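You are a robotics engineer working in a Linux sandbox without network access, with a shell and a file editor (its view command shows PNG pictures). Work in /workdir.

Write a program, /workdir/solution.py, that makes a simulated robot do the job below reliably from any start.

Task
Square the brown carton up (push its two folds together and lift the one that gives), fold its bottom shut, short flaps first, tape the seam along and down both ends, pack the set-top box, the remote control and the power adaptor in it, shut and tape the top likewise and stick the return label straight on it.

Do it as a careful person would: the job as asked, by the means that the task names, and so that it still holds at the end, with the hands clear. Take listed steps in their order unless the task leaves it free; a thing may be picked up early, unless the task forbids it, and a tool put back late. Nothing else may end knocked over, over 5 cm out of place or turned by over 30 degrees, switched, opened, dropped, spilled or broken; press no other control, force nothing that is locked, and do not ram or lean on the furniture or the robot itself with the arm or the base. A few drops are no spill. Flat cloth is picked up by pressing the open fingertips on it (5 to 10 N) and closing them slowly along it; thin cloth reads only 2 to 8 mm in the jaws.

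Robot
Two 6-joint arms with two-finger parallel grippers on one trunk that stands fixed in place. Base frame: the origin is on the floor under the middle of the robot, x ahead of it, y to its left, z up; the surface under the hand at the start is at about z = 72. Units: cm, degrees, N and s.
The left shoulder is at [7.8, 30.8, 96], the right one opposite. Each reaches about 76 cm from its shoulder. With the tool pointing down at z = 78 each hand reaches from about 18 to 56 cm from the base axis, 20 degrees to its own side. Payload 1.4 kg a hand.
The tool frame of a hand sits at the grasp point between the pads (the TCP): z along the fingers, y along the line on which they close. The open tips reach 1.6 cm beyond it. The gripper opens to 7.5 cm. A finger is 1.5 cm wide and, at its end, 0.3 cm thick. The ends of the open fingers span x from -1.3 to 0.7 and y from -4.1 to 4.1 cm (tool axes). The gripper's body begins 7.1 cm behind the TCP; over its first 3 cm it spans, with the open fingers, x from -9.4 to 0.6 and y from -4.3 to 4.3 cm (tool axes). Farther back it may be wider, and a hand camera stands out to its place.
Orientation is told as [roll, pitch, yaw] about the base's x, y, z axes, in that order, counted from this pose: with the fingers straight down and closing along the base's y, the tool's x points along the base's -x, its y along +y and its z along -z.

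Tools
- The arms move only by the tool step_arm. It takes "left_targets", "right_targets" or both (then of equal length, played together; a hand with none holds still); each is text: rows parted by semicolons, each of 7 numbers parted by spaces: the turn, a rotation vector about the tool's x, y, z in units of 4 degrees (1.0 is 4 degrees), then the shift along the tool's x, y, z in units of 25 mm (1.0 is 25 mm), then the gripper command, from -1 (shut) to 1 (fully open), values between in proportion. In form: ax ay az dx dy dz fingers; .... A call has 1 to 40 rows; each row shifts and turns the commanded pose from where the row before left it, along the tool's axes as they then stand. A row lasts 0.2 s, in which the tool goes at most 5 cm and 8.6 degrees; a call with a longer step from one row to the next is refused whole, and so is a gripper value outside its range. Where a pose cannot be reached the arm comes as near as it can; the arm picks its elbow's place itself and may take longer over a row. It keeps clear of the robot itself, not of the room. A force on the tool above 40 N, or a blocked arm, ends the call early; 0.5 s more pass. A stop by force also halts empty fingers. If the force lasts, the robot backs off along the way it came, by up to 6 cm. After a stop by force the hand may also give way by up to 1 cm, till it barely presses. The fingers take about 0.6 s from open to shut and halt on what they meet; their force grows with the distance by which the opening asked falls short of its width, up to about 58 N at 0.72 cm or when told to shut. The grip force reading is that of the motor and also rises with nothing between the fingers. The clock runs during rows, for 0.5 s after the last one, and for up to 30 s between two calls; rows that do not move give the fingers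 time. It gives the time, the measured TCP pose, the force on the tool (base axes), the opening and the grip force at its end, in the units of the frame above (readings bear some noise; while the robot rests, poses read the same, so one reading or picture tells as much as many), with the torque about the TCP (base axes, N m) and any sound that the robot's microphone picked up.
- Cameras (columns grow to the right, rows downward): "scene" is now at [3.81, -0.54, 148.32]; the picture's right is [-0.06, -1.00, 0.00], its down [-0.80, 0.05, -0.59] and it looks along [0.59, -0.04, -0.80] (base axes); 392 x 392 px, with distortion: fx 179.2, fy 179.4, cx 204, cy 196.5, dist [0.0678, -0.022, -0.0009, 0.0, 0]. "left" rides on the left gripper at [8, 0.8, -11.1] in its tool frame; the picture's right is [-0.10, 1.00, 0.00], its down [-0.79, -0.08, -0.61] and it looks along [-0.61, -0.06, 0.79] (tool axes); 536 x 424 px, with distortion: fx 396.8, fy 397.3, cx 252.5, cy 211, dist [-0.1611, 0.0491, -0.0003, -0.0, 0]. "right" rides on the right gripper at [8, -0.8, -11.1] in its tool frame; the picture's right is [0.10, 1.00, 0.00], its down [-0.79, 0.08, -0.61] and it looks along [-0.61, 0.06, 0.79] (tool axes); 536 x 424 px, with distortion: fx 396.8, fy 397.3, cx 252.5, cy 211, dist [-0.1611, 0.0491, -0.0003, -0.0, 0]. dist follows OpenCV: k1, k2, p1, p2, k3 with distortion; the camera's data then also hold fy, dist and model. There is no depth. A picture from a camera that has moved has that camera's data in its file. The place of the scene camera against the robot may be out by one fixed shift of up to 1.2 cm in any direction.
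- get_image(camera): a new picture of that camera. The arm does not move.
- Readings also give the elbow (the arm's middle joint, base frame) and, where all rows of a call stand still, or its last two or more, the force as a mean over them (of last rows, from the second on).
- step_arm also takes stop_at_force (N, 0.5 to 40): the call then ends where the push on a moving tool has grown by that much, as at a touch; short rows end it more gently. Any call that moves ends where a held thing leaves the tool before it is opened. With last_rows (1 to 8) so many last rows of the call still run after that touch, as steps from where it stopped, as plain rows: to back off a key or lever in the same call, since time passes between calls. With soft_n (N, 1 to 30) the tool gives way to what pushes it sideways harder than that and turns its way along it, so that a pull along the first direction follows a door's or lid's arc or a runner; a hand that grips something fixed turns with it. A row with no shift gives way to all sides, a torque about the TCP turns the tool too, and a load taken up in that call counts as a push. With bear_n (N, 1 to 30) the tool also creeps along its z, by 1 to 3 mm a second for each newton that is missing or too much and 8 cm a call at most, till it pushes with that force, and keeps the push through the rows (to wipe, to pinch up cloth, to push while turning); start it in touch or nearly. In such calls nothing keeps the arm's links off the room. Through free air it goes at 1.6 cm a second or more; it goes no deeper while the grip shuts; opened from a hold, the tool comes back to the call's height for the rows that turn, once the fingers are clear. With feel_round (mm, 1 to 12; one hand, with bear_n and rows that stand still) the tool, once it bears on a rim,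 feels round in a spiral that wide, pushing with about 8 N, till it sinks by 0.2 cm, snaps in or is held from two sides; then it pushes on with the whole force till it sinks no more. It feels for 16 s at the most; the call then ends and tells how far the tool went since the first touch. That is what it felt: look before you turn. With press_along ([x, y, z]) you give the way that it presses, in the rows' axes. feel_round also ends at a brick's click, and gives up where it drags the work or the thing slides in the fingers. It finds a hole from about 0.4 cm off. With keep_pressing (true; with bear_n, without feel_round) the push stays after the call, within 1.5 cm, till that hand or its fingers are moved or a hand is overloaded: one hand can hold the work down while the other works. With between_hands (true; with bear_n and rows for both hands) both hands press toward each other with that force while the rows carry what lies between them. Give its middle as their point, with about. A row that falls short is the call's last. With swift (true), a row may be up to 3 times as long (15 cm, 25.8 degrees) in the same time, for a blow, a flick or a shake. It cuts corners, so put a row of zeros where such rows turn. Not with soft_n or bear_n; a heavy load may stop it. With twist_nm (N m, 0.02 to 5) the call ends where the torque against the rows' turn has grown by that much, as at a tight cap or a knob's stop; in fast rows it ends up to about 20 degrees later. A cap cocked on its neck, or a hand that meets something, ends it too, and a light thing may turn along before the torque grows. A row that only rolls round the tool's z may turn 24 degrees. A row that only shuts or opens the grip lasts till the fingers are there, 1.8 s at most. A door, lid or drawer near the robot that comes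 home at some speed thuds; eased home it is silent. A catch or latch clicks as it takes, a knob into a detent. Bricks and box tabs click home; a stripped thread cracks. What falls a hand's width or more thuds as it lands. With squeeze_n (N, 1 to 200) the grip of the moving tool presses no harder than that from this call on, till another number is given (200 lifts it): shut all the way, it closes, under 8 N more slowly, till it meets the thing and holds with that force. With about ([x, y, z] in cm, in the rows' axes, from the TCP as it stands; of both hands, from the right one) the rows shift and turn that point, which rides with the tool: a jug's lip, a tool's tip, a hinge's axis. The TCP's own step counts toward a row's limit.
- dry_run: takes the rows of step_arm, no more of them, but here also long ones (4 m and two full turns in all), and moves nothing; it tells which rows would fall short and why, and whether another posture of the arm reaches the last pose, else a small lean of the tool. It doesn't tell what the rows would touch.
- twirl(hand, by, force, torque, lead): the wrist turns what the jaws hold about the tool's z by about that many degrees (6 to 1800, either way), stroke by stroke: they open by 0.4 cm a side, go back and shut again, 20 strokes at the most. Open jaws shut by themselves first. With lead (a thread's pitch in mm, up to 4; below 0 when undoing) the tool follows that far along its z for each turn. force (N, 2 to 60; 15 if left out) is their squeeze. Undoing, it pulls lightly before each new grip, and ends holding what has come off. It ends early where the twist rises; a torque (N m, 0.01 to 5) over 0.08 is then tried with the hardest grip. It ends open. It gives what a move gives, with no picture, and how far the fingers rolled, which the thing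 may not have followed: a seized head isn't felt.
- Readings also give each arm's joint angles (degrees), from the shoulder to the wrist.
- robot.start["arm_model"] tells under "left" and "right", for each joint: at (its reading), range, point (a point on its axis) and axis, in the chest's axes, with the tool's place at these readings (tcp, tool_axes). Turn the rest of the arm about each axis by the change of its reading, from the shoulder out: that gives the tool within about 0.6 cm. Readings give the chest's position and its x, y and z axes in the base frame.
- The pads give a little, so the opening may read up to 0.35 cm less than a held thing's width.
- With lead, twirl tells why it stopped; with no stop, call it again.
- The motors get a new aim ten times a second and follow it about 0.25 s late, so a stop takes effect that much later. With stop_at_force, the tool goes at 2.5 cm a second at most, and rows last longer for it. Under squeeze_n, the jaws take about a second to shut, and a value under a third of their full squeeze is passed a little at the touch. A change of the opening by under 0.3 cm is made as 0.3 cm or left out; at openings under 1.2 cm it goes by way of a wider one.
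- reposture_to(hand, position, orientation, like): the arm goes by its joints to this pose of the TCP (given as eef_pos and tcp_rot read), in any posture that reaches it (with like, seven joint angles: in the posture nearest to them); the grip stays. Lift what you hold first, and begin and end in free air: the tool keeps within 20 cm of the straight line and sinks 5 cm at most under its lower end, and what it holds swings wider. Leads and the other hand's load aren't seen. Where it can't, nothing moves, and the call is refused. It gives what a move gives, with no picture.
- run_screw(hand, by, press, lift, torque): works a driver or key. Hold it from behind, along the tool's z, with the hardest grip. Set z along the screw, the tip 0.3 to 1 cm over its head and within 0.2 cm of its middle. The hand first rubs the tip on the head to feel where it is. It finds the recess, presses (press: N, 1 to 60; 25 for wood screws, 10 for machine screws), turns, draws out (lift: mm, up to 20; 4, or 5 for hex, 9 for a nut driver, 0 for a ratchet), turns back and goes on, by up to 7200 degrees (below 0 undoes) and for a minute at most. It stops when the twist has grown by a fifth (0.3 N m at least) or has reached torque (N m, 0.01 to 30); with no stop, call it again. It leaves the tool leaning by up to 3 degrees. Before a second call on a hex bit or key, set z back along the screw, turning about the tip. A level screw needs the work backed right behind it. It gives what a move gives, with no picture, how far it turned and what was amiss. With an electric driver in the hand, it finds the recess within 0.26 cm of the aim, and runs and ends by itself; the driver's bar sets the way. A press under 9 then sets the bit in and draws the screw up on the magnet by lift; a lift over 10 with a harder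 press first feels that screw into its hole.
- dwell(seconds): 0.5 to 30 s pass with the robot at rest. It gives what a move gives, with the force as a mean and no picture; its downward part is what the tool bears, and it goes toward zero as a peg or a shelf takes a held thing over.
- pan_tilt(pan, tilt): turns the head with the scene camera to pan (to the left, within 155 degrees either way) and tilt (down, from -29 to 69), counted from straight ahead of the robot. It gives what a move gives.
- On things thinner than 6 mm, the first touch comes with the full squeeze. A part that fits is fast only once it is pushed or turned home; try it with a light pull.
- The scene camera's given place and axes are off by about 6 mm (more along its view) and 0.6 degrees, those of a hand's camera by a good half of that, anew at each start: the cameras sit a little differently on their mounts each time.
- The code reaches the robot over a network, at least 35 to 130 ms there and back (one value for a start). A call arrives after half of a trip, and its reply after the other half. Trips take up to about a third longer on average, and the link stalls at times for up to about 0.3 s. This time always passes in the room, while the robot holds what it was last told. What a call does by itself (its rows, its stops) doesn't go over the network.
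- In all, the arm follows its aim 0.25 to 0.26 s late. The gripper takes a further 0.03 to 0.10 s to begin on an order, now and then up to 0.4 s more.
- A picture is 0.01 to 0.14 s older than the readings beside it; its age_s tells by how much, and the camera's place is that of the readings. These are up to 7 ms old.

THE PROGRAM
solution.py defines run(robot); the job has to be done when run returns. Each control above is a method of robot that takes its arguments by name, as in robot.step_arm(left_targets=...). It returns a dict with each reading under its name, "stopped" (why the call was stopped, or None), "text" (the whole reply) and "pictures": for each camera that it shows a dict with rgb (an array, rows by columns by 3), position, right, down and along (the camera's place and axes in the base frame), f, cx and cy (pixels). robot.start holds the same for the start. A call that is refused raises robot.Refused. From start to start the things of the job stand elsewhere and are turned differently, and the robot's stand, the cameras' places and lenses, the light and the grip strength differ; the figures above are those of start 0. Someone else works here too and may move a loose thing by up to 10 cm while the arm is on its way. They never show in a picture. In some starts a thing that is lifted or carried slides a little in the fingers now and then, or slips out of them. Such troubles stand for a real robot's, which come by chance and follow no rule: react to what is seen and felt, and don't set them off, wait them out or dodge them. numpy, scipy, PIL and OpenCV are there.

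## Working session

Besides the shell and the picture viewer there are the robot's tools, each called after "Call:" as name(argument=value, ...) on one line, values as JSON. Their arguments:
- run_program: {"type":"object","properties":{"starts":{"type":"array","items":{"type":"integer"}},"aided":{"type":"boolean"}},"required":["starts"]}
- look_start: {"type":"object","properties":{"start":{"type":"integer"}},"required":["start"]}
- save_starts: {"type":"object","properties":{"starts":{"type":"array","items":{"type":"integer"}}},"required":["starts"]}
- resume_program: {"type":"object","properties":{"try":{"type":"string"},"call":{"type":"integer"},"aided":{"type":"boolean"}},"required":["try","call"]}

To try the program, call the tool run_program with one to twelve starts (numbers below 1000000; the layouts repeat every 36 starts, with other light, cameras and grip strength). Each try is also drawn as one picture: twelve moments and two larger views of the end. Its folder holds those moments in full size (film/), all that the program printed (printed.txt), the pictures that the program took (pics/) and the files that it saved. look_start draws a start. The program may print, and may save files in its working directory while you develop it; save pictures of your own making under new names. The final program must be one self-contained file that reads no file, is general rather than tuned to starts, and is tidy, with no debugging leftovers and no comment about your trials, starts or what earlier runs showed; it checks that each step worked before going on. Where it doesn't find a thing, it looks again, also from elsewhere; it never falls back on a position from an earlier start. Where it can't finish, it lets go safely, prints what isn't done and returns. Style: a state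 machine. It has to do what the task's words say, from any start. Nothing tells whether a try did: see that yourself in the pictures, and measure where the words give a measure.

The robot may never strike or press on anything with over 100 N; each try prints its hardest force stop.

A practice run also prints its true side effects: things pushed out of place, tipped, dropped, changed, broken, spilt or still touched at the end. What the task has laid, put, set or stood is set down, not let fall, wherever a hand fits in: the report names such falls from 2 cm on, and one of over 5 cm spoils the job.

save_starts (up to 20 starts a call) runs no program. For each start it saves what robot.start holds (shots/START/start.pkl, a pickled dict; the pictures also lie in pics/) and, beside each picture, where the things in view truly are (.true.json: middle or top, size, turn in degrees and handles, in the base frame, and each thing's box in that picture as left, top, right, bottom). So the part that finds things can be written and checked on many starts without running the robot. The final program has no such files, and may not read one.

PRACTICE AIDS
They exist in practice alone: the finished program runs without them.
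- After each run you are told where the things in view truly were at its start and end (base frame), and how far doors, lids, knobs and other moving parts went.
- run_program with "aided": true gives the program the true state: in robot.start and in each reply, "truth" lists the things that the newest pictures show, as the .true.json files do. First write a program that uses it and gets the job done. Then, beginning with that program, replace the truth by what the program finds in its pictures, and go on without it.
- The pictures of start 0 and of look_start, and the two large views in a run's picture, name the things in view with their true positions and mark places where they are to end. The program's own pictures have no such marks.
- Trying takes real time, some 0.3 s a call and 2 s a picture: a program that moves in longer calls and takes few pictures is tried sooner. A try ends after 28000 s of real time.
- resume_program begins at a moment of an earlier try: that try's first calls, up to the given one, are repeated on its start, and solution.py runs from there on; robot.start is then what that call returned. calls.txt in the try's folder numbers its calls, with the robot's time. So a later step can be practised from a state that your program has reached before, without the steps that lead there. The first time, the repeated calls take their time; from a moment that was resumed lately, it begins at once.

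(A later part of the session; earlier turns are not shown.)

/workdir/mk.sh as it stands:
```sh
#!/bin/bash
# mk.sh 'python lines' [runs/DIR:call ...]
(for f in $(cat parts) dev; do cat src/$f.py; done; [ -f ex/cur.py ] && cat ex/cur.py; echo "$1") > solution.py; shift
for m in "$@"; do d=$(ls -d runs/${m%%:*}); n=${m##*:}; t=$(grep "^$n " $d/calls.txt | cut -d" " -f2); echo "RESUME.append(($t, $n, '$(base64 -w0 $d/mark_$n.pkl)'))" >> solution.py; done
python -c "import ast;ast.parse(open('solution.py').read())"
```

```bash
cd /workdir && cat src/job.py
```

```text
# ---------------------------------------------------------------- the job

class Job(Handler):
    """Each state does one step, checks it and returns the next state."""

    WORK_YAWS, TAPE_YAWS, LABEL_YAWS = (95, 85, 105), (136, 130, 142, 124), (130, 115, 145, 100)
    FOLD_HEIGHTS = (0.96, 0.9, 0.78, 1.02, 0.85, 0.68)
    MOST_VISITS = {"make_room": 16, "square": 12, "tumble": 12, "pack": 14}

    def __init__(self, robot):
        super().__init__(robot)
        self.visits, self.mishaps = collections.Counter(), 0

    def survey(self):
        self.rest()
        self.arms.reply = self.arms.robot.pan_tilt(pan=-18, tilt=58)
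        views = self.views()
        self.table = Table(views[0])
        for thing in self.things():
            self.locate(thing, views)
        flat = self.eyes.calibrate(self.carton, self.obstacles() + [Block.between((0, -200, 0), (200, 200, TABLE + 8))])
        if flat is None:
            raise Trouble("the cameras do not agree")
        self.carton, views = flat, self.views()
        self.table = Table(views[0])
        for thing in self.things()[1:]:
            self.locate(thing, views)
        self.taping = [Grasp("right", *next(self.gun.holds()))]
        self.parking = vec(self.table.front + 22, self.table.right, 0)
        return self.stow_gun

    def shift_gun(self, wanted, ideal):
        self.rest()
        self.look_round()
        plan = self.plan_relay(self.gun, wanted, ideal)
        while plan is None and self.clear_area(self.gun):
            plan = self.plan_relay(self.gun, wanted, ideal)
        if plan is None:
            raise Trouble("the tape gun is out of reach")
        self.pick(self.gun, plan[0])
        self.gun_home = self.gun_home or self.gun.but()
        self.put("right", plan[1])

    def stow_gun(self):
        """Lays the gun far back at the table's right end, out of the way of the flat carton."""
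        self.shift_gun([Grasp("right", *hold) for hold in self.gun.holds()], vec(80, self.table.right - 10, 0))
        return self.make_room

    def fetch_gun(self):
        """Lays the gun ready, turned so that it can be taken for taping."""
        self.shift_gun(self.taping, self.parking)
        self.rest()
        return self.fold_short

    def make_room(self):
        """Drags the flat carton to where both hands get at its folds."""
        self.rest()
        self.look_round()
        flat = self.carton
        ideal = flat.but(at=vec(max(43, self.table.front + 12), min(-20, self.table.left - 46), 0), yaw=-90)
        if self.bring_out(ideal):
            return self.make_room

        def cost(place):
            return 0.5 * abs(place.at[0] - 43) + 0.3 * abs(place.at[1] + 21) + 0.3 * abs(place.yaw + 90)

        def spares(place):
            yield 2.5 + min(self.space(flat, flat.towards(place, k / 6)) for k in range(1, 6))
            yield self.plan_squaring(place)[1]

        goal, spare = best_of(self.places(flat, np.arange(37, 56, 3), np.arange(-42, -12, 2), (-90, -82, -98), cost, 1), spares, 1.9)
        if self.plan_squaring(flat)[1] > np.clip(spare - 1, 0.2, 0.6) and (goal is None or cost(flat) < cost(goal) + 4):
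            return self.square
        if spare < 0.9 and self.clear_area(ideal):
            return self.make_room
        if goal is None:
            raise Trouble("there is no room to square the carton up")
        goal = flat.towards(goal, min(1, 50 / abs(goal.yaw - flat.yaw + 1e-6)))
        pairs = [{"left": vec(-x, -y, 0), "right": vec(x, y, 0)} for x, y in ((15, 0), (14, -8), (14, 8), (11, 0), (9, -8), (9, 8), (0, -9), (0, 9))]
        pairs, way = pairs[self.mishaps:] + pairs[:self.mishaps], flat.way_from(goal)
        self.drag(flat, goal, best_of(pairs, lambda points: [self.plan_drag(flat, goal, points)[1]], 1.0)[0], push=6)
        self.look_round()
        if flat.way_from(goal) > 0.7 * way:
            raise Trouble("the carton has not followed the fingers")
        return self.make_room

    def square(self):
        """Pushes the folds together, lifts the one that gives and bends the walls past square, as they spring back.

        The carton opens only under a push right at its creases, so each try takes the fold at another height."""
        arms, flat = self.arms, self.carton
        self.look_round()
        pitch, spare = self.plan_squaring(flat)
        if spare < 0:
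            return self.make_room
        raised = dict.fromkeys(SIDE, 0.0)

        def stop(angle, push=0.0, down=0.0, off=0.0, up=0.0):
            return {hand: squaring_aim(hand, flat, pitch[hand], angle, push, down).but((raised[hand] + up) * Z - SIDE[hand] * off * heading(flat.yaw))
                    for hand in SIDE}

        def squeeze(*rows):
            self.through([stop(*row) for row in rows], speed=1, hold=1)
            if arms.lag("left") + arms.lag("right") < -3:
                raise Trouble("a finger has slipped off its fold")
            return norm(arms.now("left").tip - arms.now("right").tip)

        self.come_to(flat, stop(2, off=1.3, up=5))
        along = heading(flat.yaw)
        self.go(stop(2, off=1.3, up=1.3), speed=2)
        arms.settle(*SIDE)
        self.go({hand: aim.but((TABLE - 0.1 - aim.tip[2]) * Z, push=-2.5 * Z) for hand, aim in stop(2, off=1.3).items()}, speed=0.7, hold=1)
        raised = {hand: arms.now(hand).tip[2] - TABLE - 0.2 for hand in SIDE}
        if max(map(abs, raised.values())) > 0.9:
            raise Trouble("a finger has come down on something")
        height = arms.now("right").tip[2] + self.FOLD_HEIGHTS[self.visits["square"] % len(self.FOLD_HEIGHTS)]
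        flat.at = flat.at - 1.3 * along
        self.go({"right": [stop(2, off=off, up=-0.3)["right"] for off in (2.6, -0.2)]}, speed=0.7)
        for _ in range(6):
            self.go({"right": [stop(2, off=off)["right"] for off in (0.6, 0.6, -0.2)]}, speed=0.5)
            error = arms.now("right").tip[2] - height
            if abs(error) < 0.08:
                break
            raised["right"] -= 0.8 * error
        squeeze((2, 3), (2, 8))
        span = squeeze((2, 12))
        if squeeze((3, 17), (9, 17), (20, 14), (36, 12)) > span - 0.9:
            squeeze((20, 10), (2, 8), (2, 2))
            raise Trouble("the fold does not give")
        squeeze((50, 8), (70, 6), (82, 5, 3), (92, 3, 8))
        self.go({"left": [stop(2, off=off, up=up)["left"] for off, up in ((0, 0), (2, 1.5), (13.5, 6))]}, speed=2)
        self.go({"right": [stop(*row)["right"] for row in ((100, 2, 8), (110, 1, 7), (122, 0, 6), (135, 0, 6), (146, 0, 6))]}, speed=1)
        arms.dwell(15)
        self.go({"right": [stop(angle, off=off, up=off)["right"] for angle, off in ((138, 0), (124, 0.2), (110, 0.7), (97, 1.4), (85, 2.2))]}, speed=1.5)
        squared = Carton(flat.at - 7.5 * along, flat.yaw + 180).but(known=True)
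        self.carton = squared.but()
        self.rest()
        self.look_round([squared, flat])
        if isinstance(self.carton, FlatCarton):
            raise Trouble("the carton has fallen flat again")
        return self.tumble

    def tumble(self):
        """Looks how the carton lies, and tips it a quarter turn away from the robot unless the right end is up."""
        carton, before = self.carton, self.carton.but()
        top = carton.top_in(self.look_round())
        if carton.taped:
            tumbles = ("taped", "plain", "open").index(top) + 1
            self.look_round([carton.but(tumbles=tumbles, skew=0.0, flaps=np.full(4, 90.0 * (tumbles == 1)))])
        else:
            self.look_round([before.but(tumbles=int(top == "open"))])
        if carton.tumbles == (3 if carton.taped else 1):
            return self.pack if carton.taped else self.fetch_gun

        def tumble_room(place):
            return self.plan_clamp(place, place.tumbled())[1]

        def short_room(place):
            return self.plan_folding(place, SHORT_FLAPS)[1]

        next_room = (short_room, tumble_room, self.packing_room)[carton.tumbles]
        goal, _ = self.plan_station(carton.tumbled(), self.WORK_YAWS, next_room)
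        if goal is None or self.plan_clamp(carton, goal)[1] < 0.2:
            self.make_ready(self.WORK_YAWS, tumble_room)
            goal, _ = self.plan_station(carton.tumbled(), self.WORK_YAWS, next_room)
        if goal is None:
            raise Trouble("there is no room to turn the carton")
        self.lead(goal)
        return self.tumble

    def fold_short(self):
        self.look_round()
        self.make_ready(self.WORK_YAWS, lambda place: self.plan_folding(place, SHORT_FLAPS)[1])
        bent_before = self.carton.flaps[:2].any()
        return self.fold_long if self.shut_short() or bent_before else self.fold_short

    def fold_long(self):
        """A long flap that will not start down is barred by a short one, which then has to be bent farther."""
        carton = self.carton
        self.look_round()
        self.make_ready(self.TAPE_YAWS, lambda place: min(self.plan_taping(place)[2], self.plan_folding(place, LONG_FLAPS)[1]))
        went, before = self.shut_long(), carton.but()
        down = carton.roofed_in(self.look_round())
        if down.all() and carton.way_from(before) < 4:
            return self.tape
        print("a long flap does not go down")
        carton.flaps = carton.flaps * (1, 1, *down)
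        return self.fold_long if went else self.fold_short

    def tape(self):
        """Runs the gun up one end wall, along the seam and down the other, while the left hand holds the flaps down."""
        arms, carton = self.arms, self.carton
        self.look_round()
        self.make_ready(self.TAPE_YAWS, lambda place: self.plan_taping(place)[2])
        self.take(self.gun, self.taping, self.parking)
        straddle, steady, spare = self.plan_taping(carton)
        if spare < -1:
            raise Trouble("there is no room for taping")
        arms.travel({"right": roller_aim(carton, -17, 3, -10)}, self.obstacles())
        self.come_to(carton, {"left": straddle_aim(carton, straddle, 7.5)})
        self.go({"left": straddle_aim(carton, straddle, 6), "right": roller_aim(carton, *TAPE_START[0])}, speed=1.5)
        arms.settle(*SIDE)
        self.go({"left": [straddle_aim(carton, straddle, up, push) for up, push in ((3.7, 2), (2.2, 7), (0.7, 12), (0.5, 16))]}, speed=1)
        roller = Roller(arms, carton)
        try:
            roller.start()
            left = arms.aim["left"]
            self.go({"left": [left.slack(), left.slack(3 * Z + 2 * carton.along, 0)]}, speed=1)
            arms.travel({"left": steady_aim(carton, steady, 5)}, self.obstacles(carton) + [carton.body()])
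            roller.roll(TAPE_DOWN[0])
            self.go({"left": steady_aim(carton, steady, 2)}, speed=1.5)
            arms.settle("left")
            self.bear_down("left", steady_aim(carton, steady, 0, 16))
            roller.finish()
        except Trouble:
            roller.tear_off()
            raise
        arms.move({"left": [steady_aim(carton, steady, 0), steady_aim(carton, steady, 5)]}, speed=1)
        arms.move({"right": [roller.aim(row) for row in TAPE_OFF[2:]]}, speed=1.5)
        return self.check_tape

    def check_tape(self):
        """Lays the gun down and looks at the seam."""
        carton = self.carton
        if "right" in self.held:
            self.put("right", self.gun)
        self.rest()
        view = self.look_round([carton.but(flaps=np.full(4, 90.0)), carton.but()])
        if carton.flaps.min() < 90 or carton.taped_share(view) < 1:
            print("the tape does not run all along the seam")
            return self.tape
        return self.tumble if carton.tumbles == 1 else self.peel

    def packing_room(self, place):
        return min(self.packing_grasps(self.items[0], place)[1] + 0.3, self.plan_folding(place, SHORT_FLAPS)[1])

    def pack(self):
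        """Lowers the next item into the carton."""
        arms, carton = self.arms, self.carton
        item = next((item for item in self.items if item.floor == TABLE), None)
        self.rest()
        if item is None:
            return self.fold_short
        self.look_round()
        self.locate(item, self.views())
        self.make_ready(self.WORK_YAWS, self.packing_room)
        hand = self.take(item, self.packing_grasps(item, carton)[0], vec(38, 2, 0))
        grasp = self.held[hand][1]
        place, lean, _ = self.plan_packing(item, grasp, carton)
        self.come_to(carton, {hand: packing_way(grasp, place, carton, lean)[0]})
        self.check_hold(hand)
        place, lean, _ = self.plan_packing(item, grasp, carton)
        way = packing_way(grasp, place, carton, lean)
        for aim in way[:-1]:
            self.go({hand: aim}, speed=1.5)
            arms.settle(hand, tries=1)
        self.go({hand: way[-1].but(-0.3 * Z)}, speed=0.6)
        self.release(hand, place, item.width + 0.9)
        self.go({hand: packing_way(grasp, place, carton, lean, item.width + 0.9)[-2::-1]}, speed=1.5)
        return self.pack

    def peel(self):
        """Pinches the label's free end and draws it off the feeder."""
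        arms, feeder = self.arms, self.feeder
        self.rest()
        self.look_round()
        self.make_ready(self.LABEL_YAWS, lambda place: min(self.plan_labelling(place)[-1], self.home_room(place)))
        self.come_to(feeder, {"left": self.eyes.lookouts("left", feeder.point(0 * X), self.obstacles(), 1, (20, 38), (28, 80))[0]})
        R, *self.laying, spare = self.plan_labelling(self.carton)
        if spare < -0.8:
            raise Trouble("the label is out of reach")
        arms.grip("left", 2.5)
        arms.travel({"left": peeling_aim(feeder, R, 5, 2.5)}, self.obstacles())
        self.check_unmoved(feeder)
        self.go({"left": peeling_aim(feeder, R, 2.5, 2.5)}, speed=1)
        arms.settle("left")
        for back in (0, 0.6):
            self.go({"left": peeling_aim(feeder, R, back, 2.5)}, speed=0.5)
            arms.settle("left")
            arms.grip("left", 0)
            if arms.opening("left") < 0.2:
                break
            arms.grip("left", 2.5)
        else:
            raise Trouble("the fingers catch the feeder's lip")
        self.go({"left": peeling_aim(feeder, R, 9.5)}, speed=0.7)
        feeder.shows = False
        arms.load["left"] = Load(placed(Block(4.5 * unit(R[:, 2] * (1, 0, 1)), (8, 6, 3)).balls(3), TIP, R.T))
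        return self.stick

    def stick(self):
        """Lays the label on the carton, sets it straight, tacks its far end down and lets go of the near one."""
        arms, (laying, across, pressing) = self.arms, self.laying
        hover = label_place(self.carton, across)
        self.come_to(self.carton, {"left": laying_aim(hover, laying, 8), "right": dab_aim(hover, pressing, 5, up=9)})
        place = label_place(self.carton, across)
        self.label, aim, arms.load["left"] = place.but(raised=1.5), place, Load()
        for _ in range(3):
            self.go({"left": laying_aim(aim, laying, 6)}, speed=1)
            arms.settle("left")
            self.go({"left": [laying_aim(aim, laying, up) for up in (4, 3, 2, 1)]}, speed=0.5)
            if not self.spot(self.label, self.views("right"), within=6):
                self.go({"left": laying_aim(aim, laying, 8)}, speed=1)
                return self.peel
            if abs(self.label.yaw - place.yaw) < 2.5 and abs((self.label.at - place.at) @ self.carton.away) < 0.6:
                break
            self.go({"left": [laying_aim(aim, laying, up) for up in (2, 4, 6)]}, speed=0.7)
            twist = place.yaw - self.label.yaw
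            aim = aim.but(at=place.at + turn(Z, twist) @ (aim.at - self.label.at), yaw=aim.yaw + twist)
        self.go({"right": dab_aim(self.label, pressing, 4, up=2)}, speed=1.5)
        arms.settle("right")
        self.go({"right": dabs(self.label, pressing, (4, 2.4, 0.6), (0,))[:-2]}, speed=1)
        self.go({"left": laying_aim(aim, laying, 1, 1.0)}, hold=3)
        self.go({"left": laying_aim(aim, laying, 1.3, 1.0, 3)}, speed=0.4)
        self.go({"left": laying_aim(aim, laying, 5, 1.0, 5), "right": dab_aim(self.label, pressing, 0.6, up=2)}, speed=1)
        self.label.raised = 0.0
        return self.press

    def press(self):
        """Presses the label on all over."""
        pressing = self.laying[2]
        self.rest("left")
        self.come_to(self.label, {"right": dab_aim(self.label, pressing, 4, up=8)})
        self.go({"right": dab_aim(self.label, pressing, 0, up=2)}, speed=1.5)
        self.go({"right": dabs(self.label, pressing, (0, -1.4, -2.8, -4.2, 1.4, 2.8, 4.2), (0, 2, -2))}, speed=1.2)
        self.go({"right": dab_aim(self.label, pressing, 4, up=8)}, speed=2)
        self.look_closely(self.label, "right")
        if abs(wrap(self.label.yaw - self.carton.yaw, 180)) > 6:
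            print("the label sits askew")
        self.label.pressed = True
        self.rest()
        return self.return_gun

    def return_gun(self):
        self.look_round()
        self.make_ready(self.LABEL_YAWS, self.home_room)
        home = self.gun_home
        wanted = [grasp for grasp in (Grasp("right", *hold) for hold in self.gun.holds()) if self.grasp_room(grasp, self.gun, home) > 0.2]
        self.put(self.take(self.gun, wanted, self.parking), home)
        self.gun_home = None
        self.rest()
        return None

    def undone(self):
        """The parts of the job that are still to do."""
        carton, squared = self.carton, isinstance(self.carton, Carton)
        parts = {"square the carton up": squared, "shut and tape its bottom": squared and carton.taped,
                 **{f"pack the {item.name}": item.floor > TABLE for item in self.items},
                 "shut and tape its top": squared and carton.tumbles == 3 and carton.flaps.min() == 90,
                 "stick the label on": self.label is not None and self.label.pressed, "put the tape gun back": self.gun_home is None}
        return [part for part, done in parts.items() if not done]

    def step(self, state):
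        """Runs a state. After trouble the hands let go, and the same state comes again."""
        try:
            following, self.mishaps = state(), 0
            return following
        except Trouble as trouble:
            print(f"{state.__name__}: {trouble}")
            self.mishaps += not isinstance(trouble, Moved)
        try:
            self.let_go()
        except Trouble as trouble:
            print(f"letting go: {trouble}")
        return state

    def run(self, state):
        while state is not None and self.visits[state.__name__] < self.MOST_VISITS.get(state.__name__, 6):
            self.visits[state.__name__] += 1
            state = self.step(state)
        print("Not done: " + ", ".join(self.undone()) if self.undone() else "The carton is packed, taped and labelled.")


def run(robot):
    job = Job(robot)
    job.run(job.survey)
```

```bash
cd /workdir && cat src/dev.py && ./mk.sh "MOST_TROUBLES=5" && tail -3 solution.py
```

```text
import pickle, base64, time, io, zlib
np.set_printoptions(precision=2, suppress=True, linewidth=200)
def f1(v): return ' '.join('%.1f' % x for x in np.ravel(v))
def to_rpy(R): return Rotation.from_matrix(R @ DOWN).as_euler("xyz", degrees=True)
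def frame(T):
    g = lambda n: T.get('brown carton ' + n if n else 'brown carton')
    u = next(vec(*g(n)['axis']) * s for n, s in (('back bottom flap', 1), ('front bottom flap', -1), ('back top flap', -1), ('front top flap', 1)) if g(n))
    v = next(-vec(*g(n)['axis']) for n in ('left wall', 'back wall', 'right wall') if g(n))
    u = unit(u); v = unit(v - (v @ u) * u); w = np.cross(u, v)
    cs = [vec(*g(n)['centre']) + o for n, o in (('left wall', 11.15 * u), ('right wall', -11.15 * u)) if g(n)] or [vec(*g(n)['centre']) + o for n, o in (('back wall', -7.7 * w), ('', 7.7 * w)) if g(n)]
    return np.mean(cs, 0), u, v, w
class Spy:
    def __init__(s, robot, n=0): s.shots = []; s._r, s.n, s.start, s.T, s.log, s.Refused = robot, n, robot.start, {}, [], robot.Refused
    def __getattr__(s, k):
        f = getattr(s._r, k)
        def g(*a, **kw):
            s.n += 1; r = f(*a, **kw)
            if k == 'get_image': s.shots = getattr(s, 'shots', []) + [(kw['camera'], {t['name']: t for t in r.get('truth') or []})]
            if r.get('truth'): s.T = {t['name']: t for t in r['truth']}; s.log.append((s.n, s.T))
            if r.get('stopped'): print('STOP', s.n, r['stopped'].replace('the force on the tool passed its limit','force')[11:].split(' (the read')[0].split(';')[0])
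            for l in r.get('text', '').split('\n'):
                if 'out of reach' in l:
                    if s.n > s.__dict__.get('short', -9) + 3: print('#%d' % s.n, l[:5], l.split(': ', 2)[-1][:42], end='; ')
                    s.short = s.n
                elif 'heard' in l and set(l[7:].split(', ')) != {'rip'}: print('#%d' % s.n, l[7:50], end='; ')
            s.last = r
            return r
        return g
class Plain(pickle.Pickler):
    def reducer_override(s, o):
        if isinstance(o, Spy): return str, ('ROBOT',)
        if type(o).__module__ == Aim.__module__ and not isinstance(o, type) and hasattr(o, '__dict__') and not callable(o): return dict, ({'__cls': type(o).__name__, '__d': o.__dict__},)
        return NotImplemented
def revive(o, robot, seen=None):
    seen = {} if seen is None else seen
    if isinstance(o, str) and o == 'ROBOT': return robot
    if isinstance(o, dict):
        if '__cls' in o:
            if id(o) not in seen:
                seen[id(o)] = x = object.__new__(globals()[o['__cls']]); x.__dict__.update(revive(o['__d'], robot, seen))
                if isinstance(x, Block): x.__init__(x.centre, x.size, x.R)
                if isinstance(x, Grasp): x.__init__(x.hand, x.point, x.R, getattr(x, "width", 2.2))
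            return seen[id(o)]
        return {k: revive(v, robot, seen) for k, v in o.items()}
    if isinstance(o, (list, tuple)): return type(o)(revive(v, robot, seen) for v in o)
    return o
RESUME = []; AWAY = True; SPOTS = []
QUIET = ('stow_gun', 'fetch_gun', 'peel', 'stick', 'return_gun'); STOP_AT = None; MOST_TROUBLES = 0; TRACE = SLOW = SHOW = ()
class Dev(Job):
    def let_go(s):
        s.troubles = getattr(s, 'troubles', 0) + 1
        if s.troubles > MOST_TROUBLES: s.say('gave up'); s.gave_up = True; return
        super().let_go()
    def views(s, *hands):
        vs = super().views(*hands)
        for k, v in enumerate(vs): v.shot = len(s.arms.robot.shots) - len(vs) + k
        return vs
    def best_fit(s, guesses, views, within):
        r = super().best_fit(guesses, views, within)
        if all(hasattr(v, 'shot') for v in views):
            T = {}
            for v in views: T.update(s.arms.robot.shots[v.shot][1])
            rec = dict(n=s.arms.robot.n, state=s.name, guesses=guesses, within=within, found=r[0], quality=r[1], T=T, gauge=s.gauge, table=s.table,
                       views=[(v.shot, v.at, v.R, np.packbits(v.open), s.eyes.colour[s.arms.robot.shots[v.shot][0]]) for v in views])
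            b = io.BytesIO(); Plain(b).dump(rec); SPOTS.append(zlib.compress(b.getvalue()))
        return r
    def undone(s): return super().undone()[:1]
    def finish(s):
        pickle.dump((len(getattr(s.arms.robot, 'shots', [])), SPOTS), open('spots.pkl', 'wb'))
        if AWAY:
            try: s.arms.robot.pan_tilt(pan=150, tilt=-20)
            except Exception: pass
    def say(s, *a, **k): print(*a, flush=True, **k)
    def true_carton(s):
        T = s.arms.robot.T
        try: c, u, v, w = frame(T)
        except Exception: return '?'
        g = lambda n: T.get('brown carton ' + n, {}).get('now')
        sk = g('left wall') or g('right wall') or 180 - (g('back wall') or 180)
        if isinstance(s.carton, FlatCarton):
            if 'brown carton inside' not in T: return 'flat? w%.0f' % sk
            t = T['brown carton inside']; return 'flat e[%s %.1f] w%.0f' % (f1((s.carton.at - vec(*t['top']) - 4.2 * heading(t['yaw'] + 90) - 7.5 * heading(t['yaw']) - s.gauge)[:2]), s.carton.yaw - t['yaw'], sk)
        end = 'bottom' if s.carton.tumbles < 2 else 'top'
        fl = ','.join('-' if g(f'{n} {end} flap') is None else '%.0f' % g(f'{n} {end} flap') for n in ('left', 'right', 'front', 'back'))
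        return 'T%d @%.0f,%.0f,%.0f e[%s %.1f] w%.0f/%.0f f%s' % (s.carton.tumbles, *s.carton.at[:2], s.carton.yaw, f1(s.carton.centre - c - s.gauge), wrap(s.carton.yaw - bearing(u), 180), sk, 90 + s.carton.skew, fl)
    def bend(s, flaps, *a):
        lag = s.arms.lag; seen = []
        s.arms.lag = lambda h: (seen.append(lag(h)), seen[-1])[1]
        try: r = super().bend(flaps, *a)
        finally: del s.arms.lag
        s.say('lag%.1f..%.1f>%d' % (min(seen or [0]), max(seen or [0]), r), end=' '); return r
    def go(s, ways, **o):
        try: super().go(ways, **o)
        finally:
            if s.name in TRACE:
                last = {h: w[-1] if isinstance(w, list) else w for h, w in ways.items()}
                s.say(s.arms.robot.n, ' | '.join('%s z%.1f d[%s] P[%s] F[%s] r%.0f' % (h[0], s.arms.now(h).tip[2], f1(s.arms.now(h).p + s.arms.now(h).R @ a.at - a.point), ' '.join('%.0f' % x for x in a.push), ' '.join('%.0f' % x for x in s.arms.reply[h + '_force']), norm(rotvec(s.arms.now(h).R @ a.R.T))) for h, a in last.items()))
            if s.name in SHOW: s.arms.robot.get_image(camera='scene'); s.say('   ', s.tilt())
    def through(s, stops, **o):
        if s.name in SLOW:
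            for x in stops: s.go(x, **{k: v for k, v in o.items() if k != 'hold'}); s.arms.robot.get_image(camera='scene'); s.say('   ', s.tilt())
        else: super().through(stops, **o)
    def tilt(s):
        try: c, u, v, w = frame(s.arms.robot.T); return 'c[%s] v[%s] %s' % (f1(c + s.gauge), f1(v), s.true_carton().split(' w')[1])
        except Exception: return '?'
    def onlabel(s):
        T = s.arms.robot.T; L = T.get('return label')
        try: c, u, v, w = frame(T); u = u * np.sign(u @ s.carton.along)
        except Exception: return '?'
        return L and 'L[%s] y%.0f t%s' % (f1(np.array([u, np.cross(u, Z), Z]) @ (vec(*L['centre']) - c)), wrap(L['yaw'] - 90 - bearing(u), 180), L.get('tilt'))
    def inbox(s):
        T = s.arms.robot.T; c = s.carton
        return ' '.join('%s[%s %.0f]' % (t.name[:3], f1(np.array([c.along, c.away, Z]) @ (vec(*T[t.name]['centre']) + s.gauge - level(c.at, TABLE))), wrap(T[t.name]['yaw'] - c.yaw, 180)) for t in s.items if t.name in T and t.floor > TABLE)
    def step(s, state):
        s.name = name = state.__name__; n = s.arms.robot.n
        b = io.BytesIO(); Plain(b).dump((s, name)); open('mark_%d.pkl' % n, 'wb').write(zlib.compress(b.getvalue()))
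        s.count[name] = s.count.get(name, 0) + 1
        if getattr(s, 'gave_up', 0) or any(x in (name, (name, s.count[name])) for x in (STOP_AT if isinstance(STOP_AT, list) else [STOP_AT])): return None
        try: return super().step(state)
        except Exception as e:
            import traceback; s.say('CRASH', repr(e)[:200], [(f.name, f.line[:50]) for f in traceback.extract_tb(e.__traceback__)[-3:]])
        finally:
            if name == 'survey' and 'brown carton inside' in s.arms.robot.T:
                t = s.arms.robot.T['brown carton inside']; s.gauge = level(s.carton.at - vec(*t['top']) - 4.2 * heading(t['yaw'] + 90) - 7.5 * heading(t['yaw'])); s.say('gauge', f1(s.gauge[:2]))
            elif s.arms.robot.T and name == 'pack': s.say('%d pack:' % n, s.true_carton(), s.inbox())
            elif s.arms.robot.T and name == 'press': s.say('%d press:' % n, s.onlabel())
            elif s.arms.robot.T and name in QUIET: s.say('%d %s;' % (n, name), end=' ')
            elif s.arms.robot.T: s.say('%d %s:' % (n, name), s.true_carton())
            else: s.say('%d %s' % (n, name), end='; ')
def run(robot):
    spy = Spy(robot)
    for t, n, blob in RESUME:
        if abs(robot.start['t'] - t) < 0.3 or len(RESUME) == 1:
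            spy.n = n; job, name = revive(pickle.loads(zlib.decompress(base64.b64decode(blob))), spy); job.arms.reply = robot.start; job.count = {}; job.troubles = job.mishaps = 0; job.visits = collections.Counter()
            job.run(getattr(job, name)); return job.finish()
    job = Dev(spy); job.gauge = np.zeros(3); job.count = {}
    job.run(job.survey); job.finish()
    job = Dev(spy); job.gauge = np.zeros(3); job.count = {}
    job.run(job.survey); job.finish()
MOST_TROUBLES=5
```

Call:
run_program(starts=[27,13,14,33], aided=true)

```text
start 27: the program ran to its end; ended at 439 s after 232 calls; force stops 2, the hardest at 47 N; side effects: rt carton is still touched; rt carton left is still touched; picture: runs/161_start27/film.png
truly, at the start (base frame, cm): brown carton middle [45.9, -11.4, 72.2], turned -69.0 degrees; set-top box middle [45.2, 11.5, 73.4], turned -2.0 degrees; brown carton inside top [42.0, -12.9, 79.8], turned -69.0 degrees; remote control middle [54.1, 19.7, 73.0], turned 178.0 degrees; power adaptor middle [68.7, -9.1, 73.5], turned -105.0 degrees; return label middle [67.3, 15.1, 79.5], turned -87.0 degrees; brown carton left bottom flap middle [36.9, -11.1, 72.8], turned to 0.0 degrees (shut 90.0, open 0.0); brown carton front bottom flap middle [37.8, -14.5, 72.2], turned to 0.0 degrees (shut 90.0, open 0.0); brown carton left wall middle [44.6, -8.1, 72.8], turned to 2.0 degrees (shut 90.0, open 0.0); brown carton back bottom flap middle [43.2, -28.5, 73.1], turned to 0.0 degrees (shut 90.0, open 0.0); brown carton back wall middle [51.3, -25.4, 73.1], turned to 178.0 degrees (shut 90.0, open 0.0); brown carton left top flap middle [52.3, -5.2, 72.8], turned to 0.0 degrees (shut 90.0, open 0.0); brown carton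 front top flap middle [53.9, -8.3, 72.2], turned to 0.0 degrees (shut 90.0, open 0.0); brown carton back top flap middle [59.3, -22.3, 73.1], turned to 0.0 degrees (shut 90.0, open 0.0)
truly, at the end (base frame, cm): brown carton middle [23.1, -40.0, 79.1], turned -3.0 degrees; brown carton inside top [25.1, -48.5, 80.2], turned -3.0 degrees; remote control middle [54.1, 19.7, 73.0], turned 178.0 degrees; return label middle [67.3, 15.1, 79.5], turned -87.0 degrees; brown carton left wall middle [23.1, -45.3, 91.4], turned to 88.0 degrees (shut 90.0, open 0.0); brown carton left bottom flap middle [21.6, -48.5, 86.5], turned to 86.9 degrees (shut 90.0, open 0.0); brown carton left top flap middle [28.5, -39.6, 93.8], turned to 0.0 degrees (shut 90.0, open 0.0); brown carton back wall middle [32.8, -51.1, 83.5], turned to 92.0 degrees (shut 90.0, open 0.0); brown carton back bottom flap middle [27.2, -57.1, 80.9], turned to -1.1 degrees (shut 90.0, open 0.0); brown carton front bottom flap middle [17.6, -46.2, 76.6], turned to 5.2 degrees (shut 90.0, open 0.0); brown carton back top flap middle [38.4, -45.0, 86.0], turned to 1.3 degrees (shut 90.0, open 0.0); brown carton front top flap middle [28.7, -34.0, 81.6], turned to -1.2 degrees (shut 90.0, open 0.0); brown carton right bottom flap middle [28.5, -48.7, 73.4], turned to 94.2 degrees (shut 90.0, open 0.0); brown carton right wall middle [32.8, -45.8, 71.2], turned to 88.0 degrees (shut 90.0, open 0.0); blue tape gun middle [45.0, -53.7, 74.9], turned 29.0 degrees
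truly, parts that move: brown carton left bottom flap turns from 90 (shut) to 0 (open) degrees: 0 at the start, 0 to 146.7 on the way, 86.9 at the end; brown carton front bottom flap turns from 90 (shut) to 0 (open) degrees: 0 at the start, -0.6 to 6.9 on the way, 5.2 at the end; brown carton left wall turns from 90 (shut) to 0 (open) degrees: 2 at the start, 2 to 135 on the way, 88 at the end; brown carton back bottom flap turns from 90 (shut) to 0 (open) degrees: 0 at the start, -1.3 to 0 on the way, -1.1 at the end; brown carton back wall turns from 90 (shut) to 0 (open) degrees: 178 at the start, 45 to 178 on the way, 92 at the end; brown carton left top flap turns from 90 (shut) to 0 (open) degrees: 0 at the start, 0 to 0 on the way, 0 at the end; brown carton front top flap turns from 90 (shut) to 0 (open) degrees: 0 at the start, -8 to 2.1 on the way, -1.2 at the end; brown carton back top flap turns from 90 (shut) to 0 (open) degrees: 0 at the start, 0 to 2.9 on the way, 1.3 at the end
gauge 1.0 1.0
40 stow_gun; 62 make_room: flat e[0.1 -0.1 -0.1] w2
76 make_room: flat e[0.1 -0.1 -0.0] w2
90 make_room: flat e[0.1 -0.1 -0.1] w2
92 square: T0 @51,-11,93 e[-0.0 -0.2 -0.1 0.9] w93/94 f-,0,-,0
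118 tumble: T0 @47,-11,85 e[-0.1 -0.2 -4.6 3.6] w92/96 f-,0,0,-
133 tumble: T1 @47,-11,81 e[0.3 -0.2 0.0 -0.3] w92/93 f-,0,0,-
135 fetch_gun; lag-1.8..-0.2>152 #187 left  the arm would meet the other arm; short by; fold_short: an arm was stopped
162 fold_short: T1 @47,-11,84 e[17.4 34.3 2.8 83.5] w90/90 f87,94,6,-1
fold_short: the carton has been moved
190 fold_short: T1 @32,-40,136 e[1.9 4.2 2.2 -37.8] w88/90 f87,94,6,-1
STOP 206 row 1 (right hand): force at 43 N
STOP 212 row 1 (right hand): force at 47 N
#213 right joint 4 at its end (1 is at the shoulder);; fold_short: an arm was stopped
letting go: an arm was stopped on its way
203 fold_short: T1 @33,-43,150 e[4.1 1.1 3.1 -25.9] w88/90 f87,94,5,-1
fold_short: an arm was stopped on its way
letting go: an arm was stopped on its way
217 fold_short: T1 @33,-43,151 e[4.2 1.1 3.1 -25.2] w88/90 f87,94,5,-1
fold_short: an arm was stopped on its way
letting go: an arm was stopped on its way
223 fold_short: T1 @33,-44,152 e[4.2 0.7 3.1 -23.7] w88/90 f87,94,5,-1
fold_short: an arm was stopped on its way
gave up
229 fold_short: T1 @33,-43,150 e[4.0 1.3 3.1 -25.8] w88/90 f87,94,5,-1
Not done: shut and tape its bottom

start 13: the program ran to its end; ended at 993 s after 609 calls; force stops 0; side effects: none; picture: runs/161_start13/film.png
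truly, at the start (base frame, cm): brown carton middle [37.3, -15.0, 72.2], turned -112.0 degrees; set-top box middle [26.5, 10.0, 73.4], turned -70.0 degrees; brown carton inside top [33.4, -13.4, 79.8], turned -112.0 degrees; remote control middle [42.4, 15.8, 73.0], turned 12.0 degrees; power adaptor middle [44.0, 4.6, 73.5], turned -119.0 degrees; return label middle [53.3, 4.2, 79.5], turned -101.0 degrees; brown carton left bottom flap middle [31.0, -8.6, 72.8], turned to 0.0 degrees (shut 90.0, open 0.0); brown carton front bottom flap middle [29.3, -11.7, 72.2], turned to 0.0 degrees (shut 90.0, open 0.0); brown carton left wall middle [38.6, -11.7, 72.8], turned to 2.0 degrees (shut 90.0, open 0.0); brown carton back bottom flap middle [23.6, -25.6, 73.1], turned to 0.0 degrees (shut 90.0, open 0.0); brown carton back wall middle [31.6, -28.8, 73.1], turned to 178.0 degrees (shut 90.0, open 0.0); brown carton left top flap middle [46.3, -14.8, 72.8], turned to 0.0 degrees (shut 90.0, open 0.0); brown carton front top flap middle [45.3, -18.2, 72.2], turned to 0.0 degrees (shut 90.0, open 0.0); brown carton back top flap middle [39.6, -32.1, 73.1], turned to 0.0 degrees (shut 90.0, open 0.0); label feeder middle [56.5, 3.5, 75.7], turned -101.0 degrees
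truly, at the end (base frame, cm): brown carton middle [52.9, -14.2, 77.0], turned -52.0 degrees; power adaptor middle [44.2, -20.8, 77.0], turned -141.0 degrees; return label middle [53.3, 4.2, 79.5], turned -101.0 degrees; blue tape gun middle [42.9, -59.8, 74.9], turned 10.0 degrees; brown carton back top flap middle [41.2, -24.1, 85.6], turned to 0.7 degrees (shut 90.0, open 0.0); brown carton back wall middle [41.2, -24.1, 77.0], turned to 92.6 degrees (shut 90.0, open 0.0); brown carton right top flap middle [51.4, -25.1, 81.3], turned to 92.4 degrees (shut 90.0, open 0.0); brown carton right wall middle [53.9, -28.0, 77.0], turned to 87.4 degrees (shut 90.0, open 0.0); brown carton left top flap middle [42.6, -13.3, 81.3], turned to 91.6 degrees (shut 90.0, open 0.0)
truly, parts that move: brown carton left bottom flap turns from 90 (shut) to 0 (open) degrees: 0 at the start, 0 to 151.1 on the way, 89.7 at the end; brown carton front bottom flap turns from 90 (shut) to 0 (open) degrees: 0 at the start, 0 to 90.4 on the way, 90 at the end; brown carton left wall turns from 90 (shut) to 0 (open) degrees: 2 at the start, 2 to 135.1 on the way, 87.4 at the end; brown carton back bottom flap turns from 90 (shut) to 0 (open) degrees: 0 at the start, 0 to 90.4 on the way, 90.1 at the end; brown carton back wall turns from 90 (shut) to 0 (open) degrees: 178 at the start, 45 to 178 on the way, 92.6 at the end; brown carton left top flap turns from 90 (shut) to 0 (open) degrees: 0 at the start, 0 to 150.8 on the way, 91.6 at the end; brown carton front top flap turns from 90 (shut) to 0 (open) degrees: 0 at the start, -0.5 to 4.3 on the way, 0.2 at the end; brown carton back top flap turns from 90 (shut) to 0 (open) degrees: 0 at the start, -0.5 to 1.5 on the way, 0.7 at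 the end
gauge -1.3 -0.3
40 stow_gun; 61 make_room: flat e[-0.0 -0.0 0.2] w2
86 make_room: flat e[0.1 0.1 0.4] w2
98 make_room: flat e[0.1 0.1 0.4] w2
100 square: T0 @36,-18,97 e[0.0 0.3 -0.1 0.4] w93/94 f-,0,0,0
127 tumble: T0 @45,-15,85 e[0.7 -0.1 -4.6 -3.3] w85/95 f-,0,0,0
144 tumble: T1 @45,-15,91 e[0.3 0.1 0.0 2.8] w85/83 f-,0,0,0
146 fetch_gun; lag-1.9..-0.0>152 169 fold_short: T1 @45,-15,90 e[0.8 0.6 0.0 4.6] w88/90 f-,92,1,0
lag-0.8..0.0>90 lag-0.9..-0.0>90 192 fold_long: T1 @44,-18,139 e[-0.4 0.3 0.0 2.7] w88/90 f92,92,53,53
#332 snap; 241 tape: T1 @46,-17,133 e[0.6 1.0 0.0 -1.2] w87/90 f92,91,90,90
335 check_tape: T1 @45,-18,138 e[0.0 -0.0 0.0 4.0] w87/90 f92,91,90,90
344 tumble: T1 @45,-15,95 e[0.0 0.3 4.7 1.0] w87/90 f-,90,-,-
372 tumble: T2 @43,-17,85 e[0.6 0.1 2.8 3.6] w87/90 f-,0,0,1
384 tumble: T3 @43,-17,84 e[0.2 0.2 0.2 3.0] w87/90 f-,0,0,1
386 pack: T3 @43,-17,85 e[1.7 -0.5 0.2 -0.0] w87/90 f-0,-0,0,1 set[0.0 -3.8 2.1 -1]
436 pack: T3 @42,-16,88 e[0.4 0.2 0.2 2.5] w87/90 f-0,-0,0,1 set[-0.5 -3.1 2.1 0] rem[0.7 3.5 1.7 -1]
485 pack: T3 @42,-16,87 e[0.1 0.2 0.2 1.9] w87/90 f-0,-0,0,1 set[-0.5 -2.8 2.1 1] rem[0.7 3.8 1.7 -0] pow[0.4 -3.3 5.0 89]
515 pack: T3 @42,-16,87 e[0.1 0.2 0.2 1.9] w87/90 f-,-0,0,1 set[-0.5 -2.8 2.1 1] rem[0.7 3.8 1.7 -0] pow[0.4 -3.3 5.0 89]
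lag-2.1..-0.1>152 516 fold_short: T3 @41,-16,89 e[0.0 0.2 0.2 3.3] w87/90 f-,94,0,1
STOP 549 row 6 (left hand): the arm was blocked
fold_long: an arm was stopped
541 fold_long: T3 @42,-16,86 e[-2.0 1.9 0.2 -20.7] w87/90 f-,92,-,1
STOP 564 row 6 (left hand): the arm was blocked
fold_long: an arm was stopped
552 fold_long: T3 @44,-18,108 e[-0.7 0.9 0.2 -10.2] w87/90 f-,92,-,1
STOP 576 row 3 (left hand): the arm was blocked (hand on something outside)
fold_long: an arm was stopped
567 fold_long: T3 @45,-19,120 e[-0.4 0.4 0.2 -3.5] w87/90 f92,92,-,1
STOP 592 row 3 (left hand): the arm was blocked (hand on something outside)
fold_long: an arm was stopped
579 fold_long: T3 @45,-19,126 e[-0.1 0.4 0.2 -0.5] w87/90 f92,92,-,1
STOP 605 row 3 (left hand): the arm was blocked (hand on something outside)
fold_long: an arm was stopped
595 fold_long: T3 @46,-19,128 e[-0.2 0.2 0.2 0.8] w87/90 f92,92,-,1
Not done: shut and tape its top

start 14: the program ran to its end; ended at 1576 s after 989 calls; force stops 0; side effects: none; picture: runs/161_start14/film.png
truly, at the start (base frame, cm): brown carton middle [41.0, -13.4, 72.2], turned -88.0 degrees; set-top box middle [30.5, 11.8, 73.4], turned 117.0 degrees; brown carton inside top [36.8, -13.5, 79.8], turned -88.0 degrees; remote control middle [44.9, 20.1, 73.0], turned 17.0 degrees; power adaptor middle [47.5, 6.9, 73.5], turned 150.0 degrees; return label middle [62.3, 10.9, 79.5], turned -73.0 degrees; brown carton front bottom flap middle [32.3, -13.7, 72.2], turned to 0.0 degrees (shut 90.0, open 0.0); brown carton left bottom flap middle [32.6, -10.2, 72.8], turned to 0.0 degrees (shut 90.0, open 0.0); brown carton left wall middle [40.8, -9.9, 72.8], turned to 2.0 degrees (shut 90.0, open 0.0); brown carton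 back bottom flap middle [32.9, -28.7, 73.1], turned to 0.0 degrees (shut 90.0, open 0.0); brown carton back wall middle [41.6, -28.4, 73.1], turned to 178.0 degrees (shut 90.0, open 0.0); brown carton front top flap middle [49.6, -13.0, 72.2], turned to 0.0 degrees (shut 90.0, open 0.0); brown carton left top flap middle [49.1, -9.5, 72.8], turned to 0.0 degrees (shut 90.0, open 0.0); brown carton back top flap middle [50.2, -28.0, 73.1], turned to 0.0 degrees (shut 90.0, open 0.0); blue tape gun middle [51.7, -46.1, 74.9], turned -2.0 degrees; label feeder middle [65.4, 11.8, 75.7], turned -73.0 degrees
truly, at the end (base frame, cm): return label middle [44.1, -21.8, 82.0], turned -137.0 degrees; brown carton back wall middle [41.0, -24.7, 77.0], turned to 92.4 degrees (shut 90.0, open 0.0); blue tape gun middle [51.8, -46.4, 74.9], turned -4.0 degrees; brown carton back top flap middle [43.9, -22.1, 81.8], turned to 90.0 degrees (shut 90.0, open 0.0); brown carton right wall middle [54.1, -27.5, 77.0], turned to 87.6 degrees (shut 90.0, open 0.0); brown carton left top flap middle [41.6, -13.7, 80.9], turned to 97.5 degrees (shut 90.0, open 0.0); brown carton front top flap middle [49.1, -16.4, 81.8], turned to 90.2 degrees (shut 90.0, open 0.0)
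truly, parts that move: brown carton front bottom flap turns from 90 (shut) to 0 (open) degrees: 0 at the start, 0 to 90.4 on the way, 90 at the end; brown carton left bottom flap turns from 90 (shut) to 0 (open) degrees: 0 at the start, 0 to 155.1 on the way, 89.7 at the end; brown carton left wall turns from 90 (shut) to 0 (open) degrees: 2 at the start, 2 to 135 on the way, 87.6 at the end; brown carton back bottom flap turns from 90 (shut) to 0 (open) degrees: 0 at the start, -1.7 to 90.4 on the way, 90 at the end; brown carton back wall turns from 90 (shut) to 0 (open) degrees: 178 at the start, 45 to 178 on the way, 92.4 at the end; brown carton front top flap turns from 90 (shut) to 0 (open) degrees: 0 at the start, -0.2 to 90.4 on the way, 90.2 at the end; brown carton left top flap turns from 90 (shut) to 0 (open) degrees: 0 at the start, 0 to 160.6 on the way, 97.5 at the end; brown carton back top flap turns from 90 (shut) to 0 (open) degrees: 0 at the start, -5.5 to 90.4 on the way, 90 at the end
gauge -0.7 -0.5
40 stow_gun; 63 make_room: flat e[0.0 0.1 -0.0] w2
76 make_room: flat e[0.0 0.1 -0.1] w2
square: a finger has slipped off its fold
78 square: flat e[-0.0 2.6 -1.1] w2
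94 square: T0 @41,-16,90 e[0.1 0.3 -0.1 0.8] w93/92 f-,0,0,0
117 tumble: T0 @43,-15,85 e[0.3 0.4 -4.6 -0.4] w90/94 f-,0,0,0
132 tumble: T1 @43,-15,87 e[0.4 0.2 0.0 2.0] w90/88 f-,0,0,0
134 fetch_gun; lag-1.7..-0.3>152 156 fold_short: T1 @43,-15,85 e[0.4 0.3 0.0 0.7] w90/90 f-,94,0,0
lag-1.1..0.7>90 lag-1.4..0.7>90 a long flap does not go down
182 fold_long: T1 @41,-22,144 e[-0.3 0.1 0.0 2.4] w87/90 f94,94,53,1
lag-0.7..0.1>90 229 fold_long: T1 @44,-17,138 e[-0.5 0.5 0.0 1.7] w88/90 f94,94,53,53
#345 snap; tape: the gun has met something
271 tape: T1 @45,-17,134 e[0.3 0.8 0.0 -1.0] w88/90 f94,94,90,90
#433 snap; 355 tape: T1 @45,-17,134 e[0.0 1.5 0.0 -3.7] w88/90 f94,-,90,90
436 check_tape: T1 @45,-18,140 e[-0.1 -0.0 0.0 2.2] w88/90 f94,-,90,90
445 tumble: T1 @45,-15,95 e[0.1 0.2 4.7 -0.8] w88/90 f-,93,-,-
474 tumble: T2 @45,-15,85 e[0.1 0.1 2.8 1.3] w88/90 f-,-0,-,1
488 tumble: T3 @45,-15,86 e[0.2 0.1 0.2 2.4] w88/90 f-,-0,-,1
490 pack: T3 @45,-15,86 e[1.6 -0.4 0.2 -0.9] w88/90 f-0,-1,0,1 set[-0.6 -3.5 2.1 1]
523 pack: T3 @44,-15,88 e[0.2 0.0 0.2 1.2] w88/90 f-0,-1,0,1 set[-1.0 -3.2 2.1 2] rem[-0.1 3.3 1.7 -0]
572 pack: T3 @44,-14,90 e[0.1 0.2 0.2 3.3] w88/90 f-0,-1,0,0 set[-1.1 -3.1 2.1 -0] rem[-0.4 3.4 1.7 -2] pow[-0.8 -2.0 5.0 -89]
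604 pack: T3 @44,-14,90 e[0.1 0.3 0.2 3.3] w88/90 f-,-1,-,0 set[-1.1 -3.1 2.1 -0] rem[-0.4 3.4 1.7 -2] pow[-0.8 -2.0 5.0 -89]
lag-2.3..0.2>152 605 fold_short: T3 @44,-14,91 e[-0.2 0.3 0.2 4.3] w88/90 f-,85,-,1
lag-0.8..0.2>90 lag-0.9..0.1>90 630 fold_long: T3 @45,-19,134 e[-0.3 0.3 0.2 1.3] w88/90 f98,89,53,53
#808 snap; tape: the gun has met something
696 tape: T3 @45,-19,133 e[-0.1 0.4 0.2 0.9] w88/90 f98,90,90,90
#898 snap; 821 tape: T3 @46,-19,133 e[-0.2 0.9 0.2 1.2] w88/90 f98,-,90,90
901 check_tape: T3 @46,-20,134 e[-0.1 0.1 0.2 1.6] w88/90 f98,-,90,90
911 peel; 929 stick; 947 press: L[-0.2 -3.5 5.0] y0 t0
965 return_gun; The carton is packed, taped and labelled.

start 33: the program ran to its end; ended at 758 s after 485 calls; force stops 0; side effects: none; picture: runs/161_start33/film.png
truly, at the start (base frame, cm): brown carton middle [50.5, -21.6, 72.2], turned -111.0 degrees; set-top box middle [31.7, 0.7, 73.4], turned -75.0 degrees; brown carton inside top [46.5, -20.1, 79.8], turned -111.0 degrees; remote control middle [45.2, 8.8, 73.0], turned -14.0 degrees; power adaptor middle [41.5, -2.4, 73.5], turned 123.0 degrees; return label middle [59.1, 3.1, 79.5], turned -72.0 degrees; brown carton back bottom flap middle [36.9, -32.4, 73.1], turned to 0.0 degrees (shut 90.0, open 0.0); brown carton front bottom flap middle [42.4, -18.4, 72.2], turned to 0.0 degrees (shut 90.0, open 0.0); brown carton back wall middle [45.0, -35.5, 73.1], turned to 178.0 degrees (shut 90.0, open 0.0); brown carton left bottom flap middle [44.1, -15.3, 72.8], turned to 0.0 degrees (shut 90.0, open 0.0); brown carton left wall middle [51.7, -18.3, 72.8], turned to 2.0 degrees (shut 90.0, open 0.0); brown carton back top flap middle [53.0, -38.7, 73.1], turned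 to 0.0 degrees (shut 90.0, open 0.0); brown carton front top flap middle [58.5, -24.7, 72.2], turned to 0.0 degrees (shut 90.0, open 0.0); brown carton left top flap middle [59.4, -21.3, 72.8], turned to 0.0 degrees (shut 90.0, open 0.0); label feeder middle [62.2, 4.1, 75.7], turned -72.0 degrees; blue tape gun middle [47.3, -57.2, 74.9], turned 5.0 degrees
truly, at the end (base frame, cm): remote control middle [38.0, 6.9, 73.0], turned -29.0 degrees; power adaptor middle [29.2, -57.6, 73.5], turned 136.0 degrees; return label middle [59.1, 3.1, 79.5], turned -72.0 degrees; blue tape gun middle [48.7, -64.0, 74.9], turned 17.0 degrees
truly, parts that move: brown carton back bottom flap turns from 90 (shut) to 0 (open) degrees: 0 at the start, 0 to 90.4 on the way, 90.1 at the end; brown carton front bottom flap turns from 90 (shut) to 0 (open) degrees: 0 at the start, 0 to 90.4 on the way, 90.3 at the end; brown carton back wall turns from 90 (shut) to 0 (open) degrees: 178 at the start, 45 to 178 on the way, 92.6 at the end; brown carton left bottom flap turns from 90 (shut) to 0 (open) degrees: 0 at the start, 0 to 154.1 on the way, 89.9 at the end; brown carton left wall turns from 90 (shut) to 0 (open) degrees: 2 at the start, 2 to 135 on the way, 87.4 at the end; brown carton back top flap turns from 90 (shut) to 0 (open) degrees: 0 at the start, -1.1 to 3.3 on the way, 0.6 at the end; brown carton front top flap turns from 90 (shut) to 0 (open) degrees: 0 at the start, -2.4 to 2.6 on the way, -0.5 at the end; brown carton left top flap turns from 90 (shut) to 0 (open) degrees: 0 at the start, 0 to 0 on the way, -0 at the end
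gauge -1.0 -1.5
40 stow_gun; 61 make_room: flat e[0.0 0.1 -1.8] w2
89 make_room: flat e[-0.0 0.0 -1.7] w2
103 make_room: flat e[-0.0 0.0 -1.7] w2
105 square: T0 @43,-22,88 e[0.3 0.2 -0.1 -0.4] w93/95 f-,-0,0,0
129 tumble: T0 @41,-19,95 e[0.4 0.5 -4.6 -8.3] w80/94 f0,-0,0,0
144 tumble: T1 @41,-19,103 e[0.3 0.3 0.0 0.1] w80/78 f0,-0,0,0
146 fetch_gun; lag-2.5..-0.0>152 172 fold_short: T1 @41,-19,102 e[0.5 0.7 0.0 0.8] w88/90 f94,90,1,0
lag-0.8..0.1>90 STOP 228 row 2 (left hand): the arm was blocked (hand on something outside)
fold_long: an arm was stopped
197 fold_long: T1 @45,-17,137 e[0.6 1.3 0.0 -1.3] w88/90 f94,90,1,47
STOP 251 row 2 (left hand): the arm was blocked (hand on something outside)
lag-0.4..0.1>65 231 fold_long: T1 @43,-19,143 e[-0.4 -0.2 0.0 4.5] w87/90 f94,90,45,53
#330 snap; 254 tape: T1 @44,-18,138 e[0.6 0.6 0.0 -0.9] w87/90 f94,91,90,90
333 check_tape: T1 @44,-19,141 e[0.3 -0.1 0.0 2.2] w87/90 f94,91,90,90
343 tumble: T1 @47,-17,95 e[-1.1 -0.3 4.7 -4.7] w87/90 f-,90,-,-
391 tumble: T2 @45,-15,85 e[0.1 -0.1 2.8 -2.1] w87/90 f-,0,-,1
405 tumble: T3 @45,-15,89 e[0.4 0.2 0.2 2.3] w87/90 f-,0,-,1
407 pack: T3 @45,-15,88 e[1.4 -0.2 0.2 -1.7] w87/90 f-0,0,-0,1 set[-0.1 -3.4 2.1 1]
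STOP 478 row 5 (right hand): the held thing left the tool
pack: an arm was stopped
436 pack: T3 @44,-14,91 e[0.4 0.2 0.2 1.6] w87/90 f-,0,-,1 
CRASH TypeError("can't multiply sequence by non-int of type 'numpy.bool'") [('spot', 'found, quality = self.best_fit(guesses or [thing],'), ('best_fit', 'r = super().best_fit(guesses, views, within)'), ('best_fit', 'starts = [guess] * guess.known + [searched(guess, ')]
482 pack: T3 @44,-14,91 e[0.4 0.3 0.2 2.0] w87/90 f-,0,-,1 
Not done: pack the remote control
```

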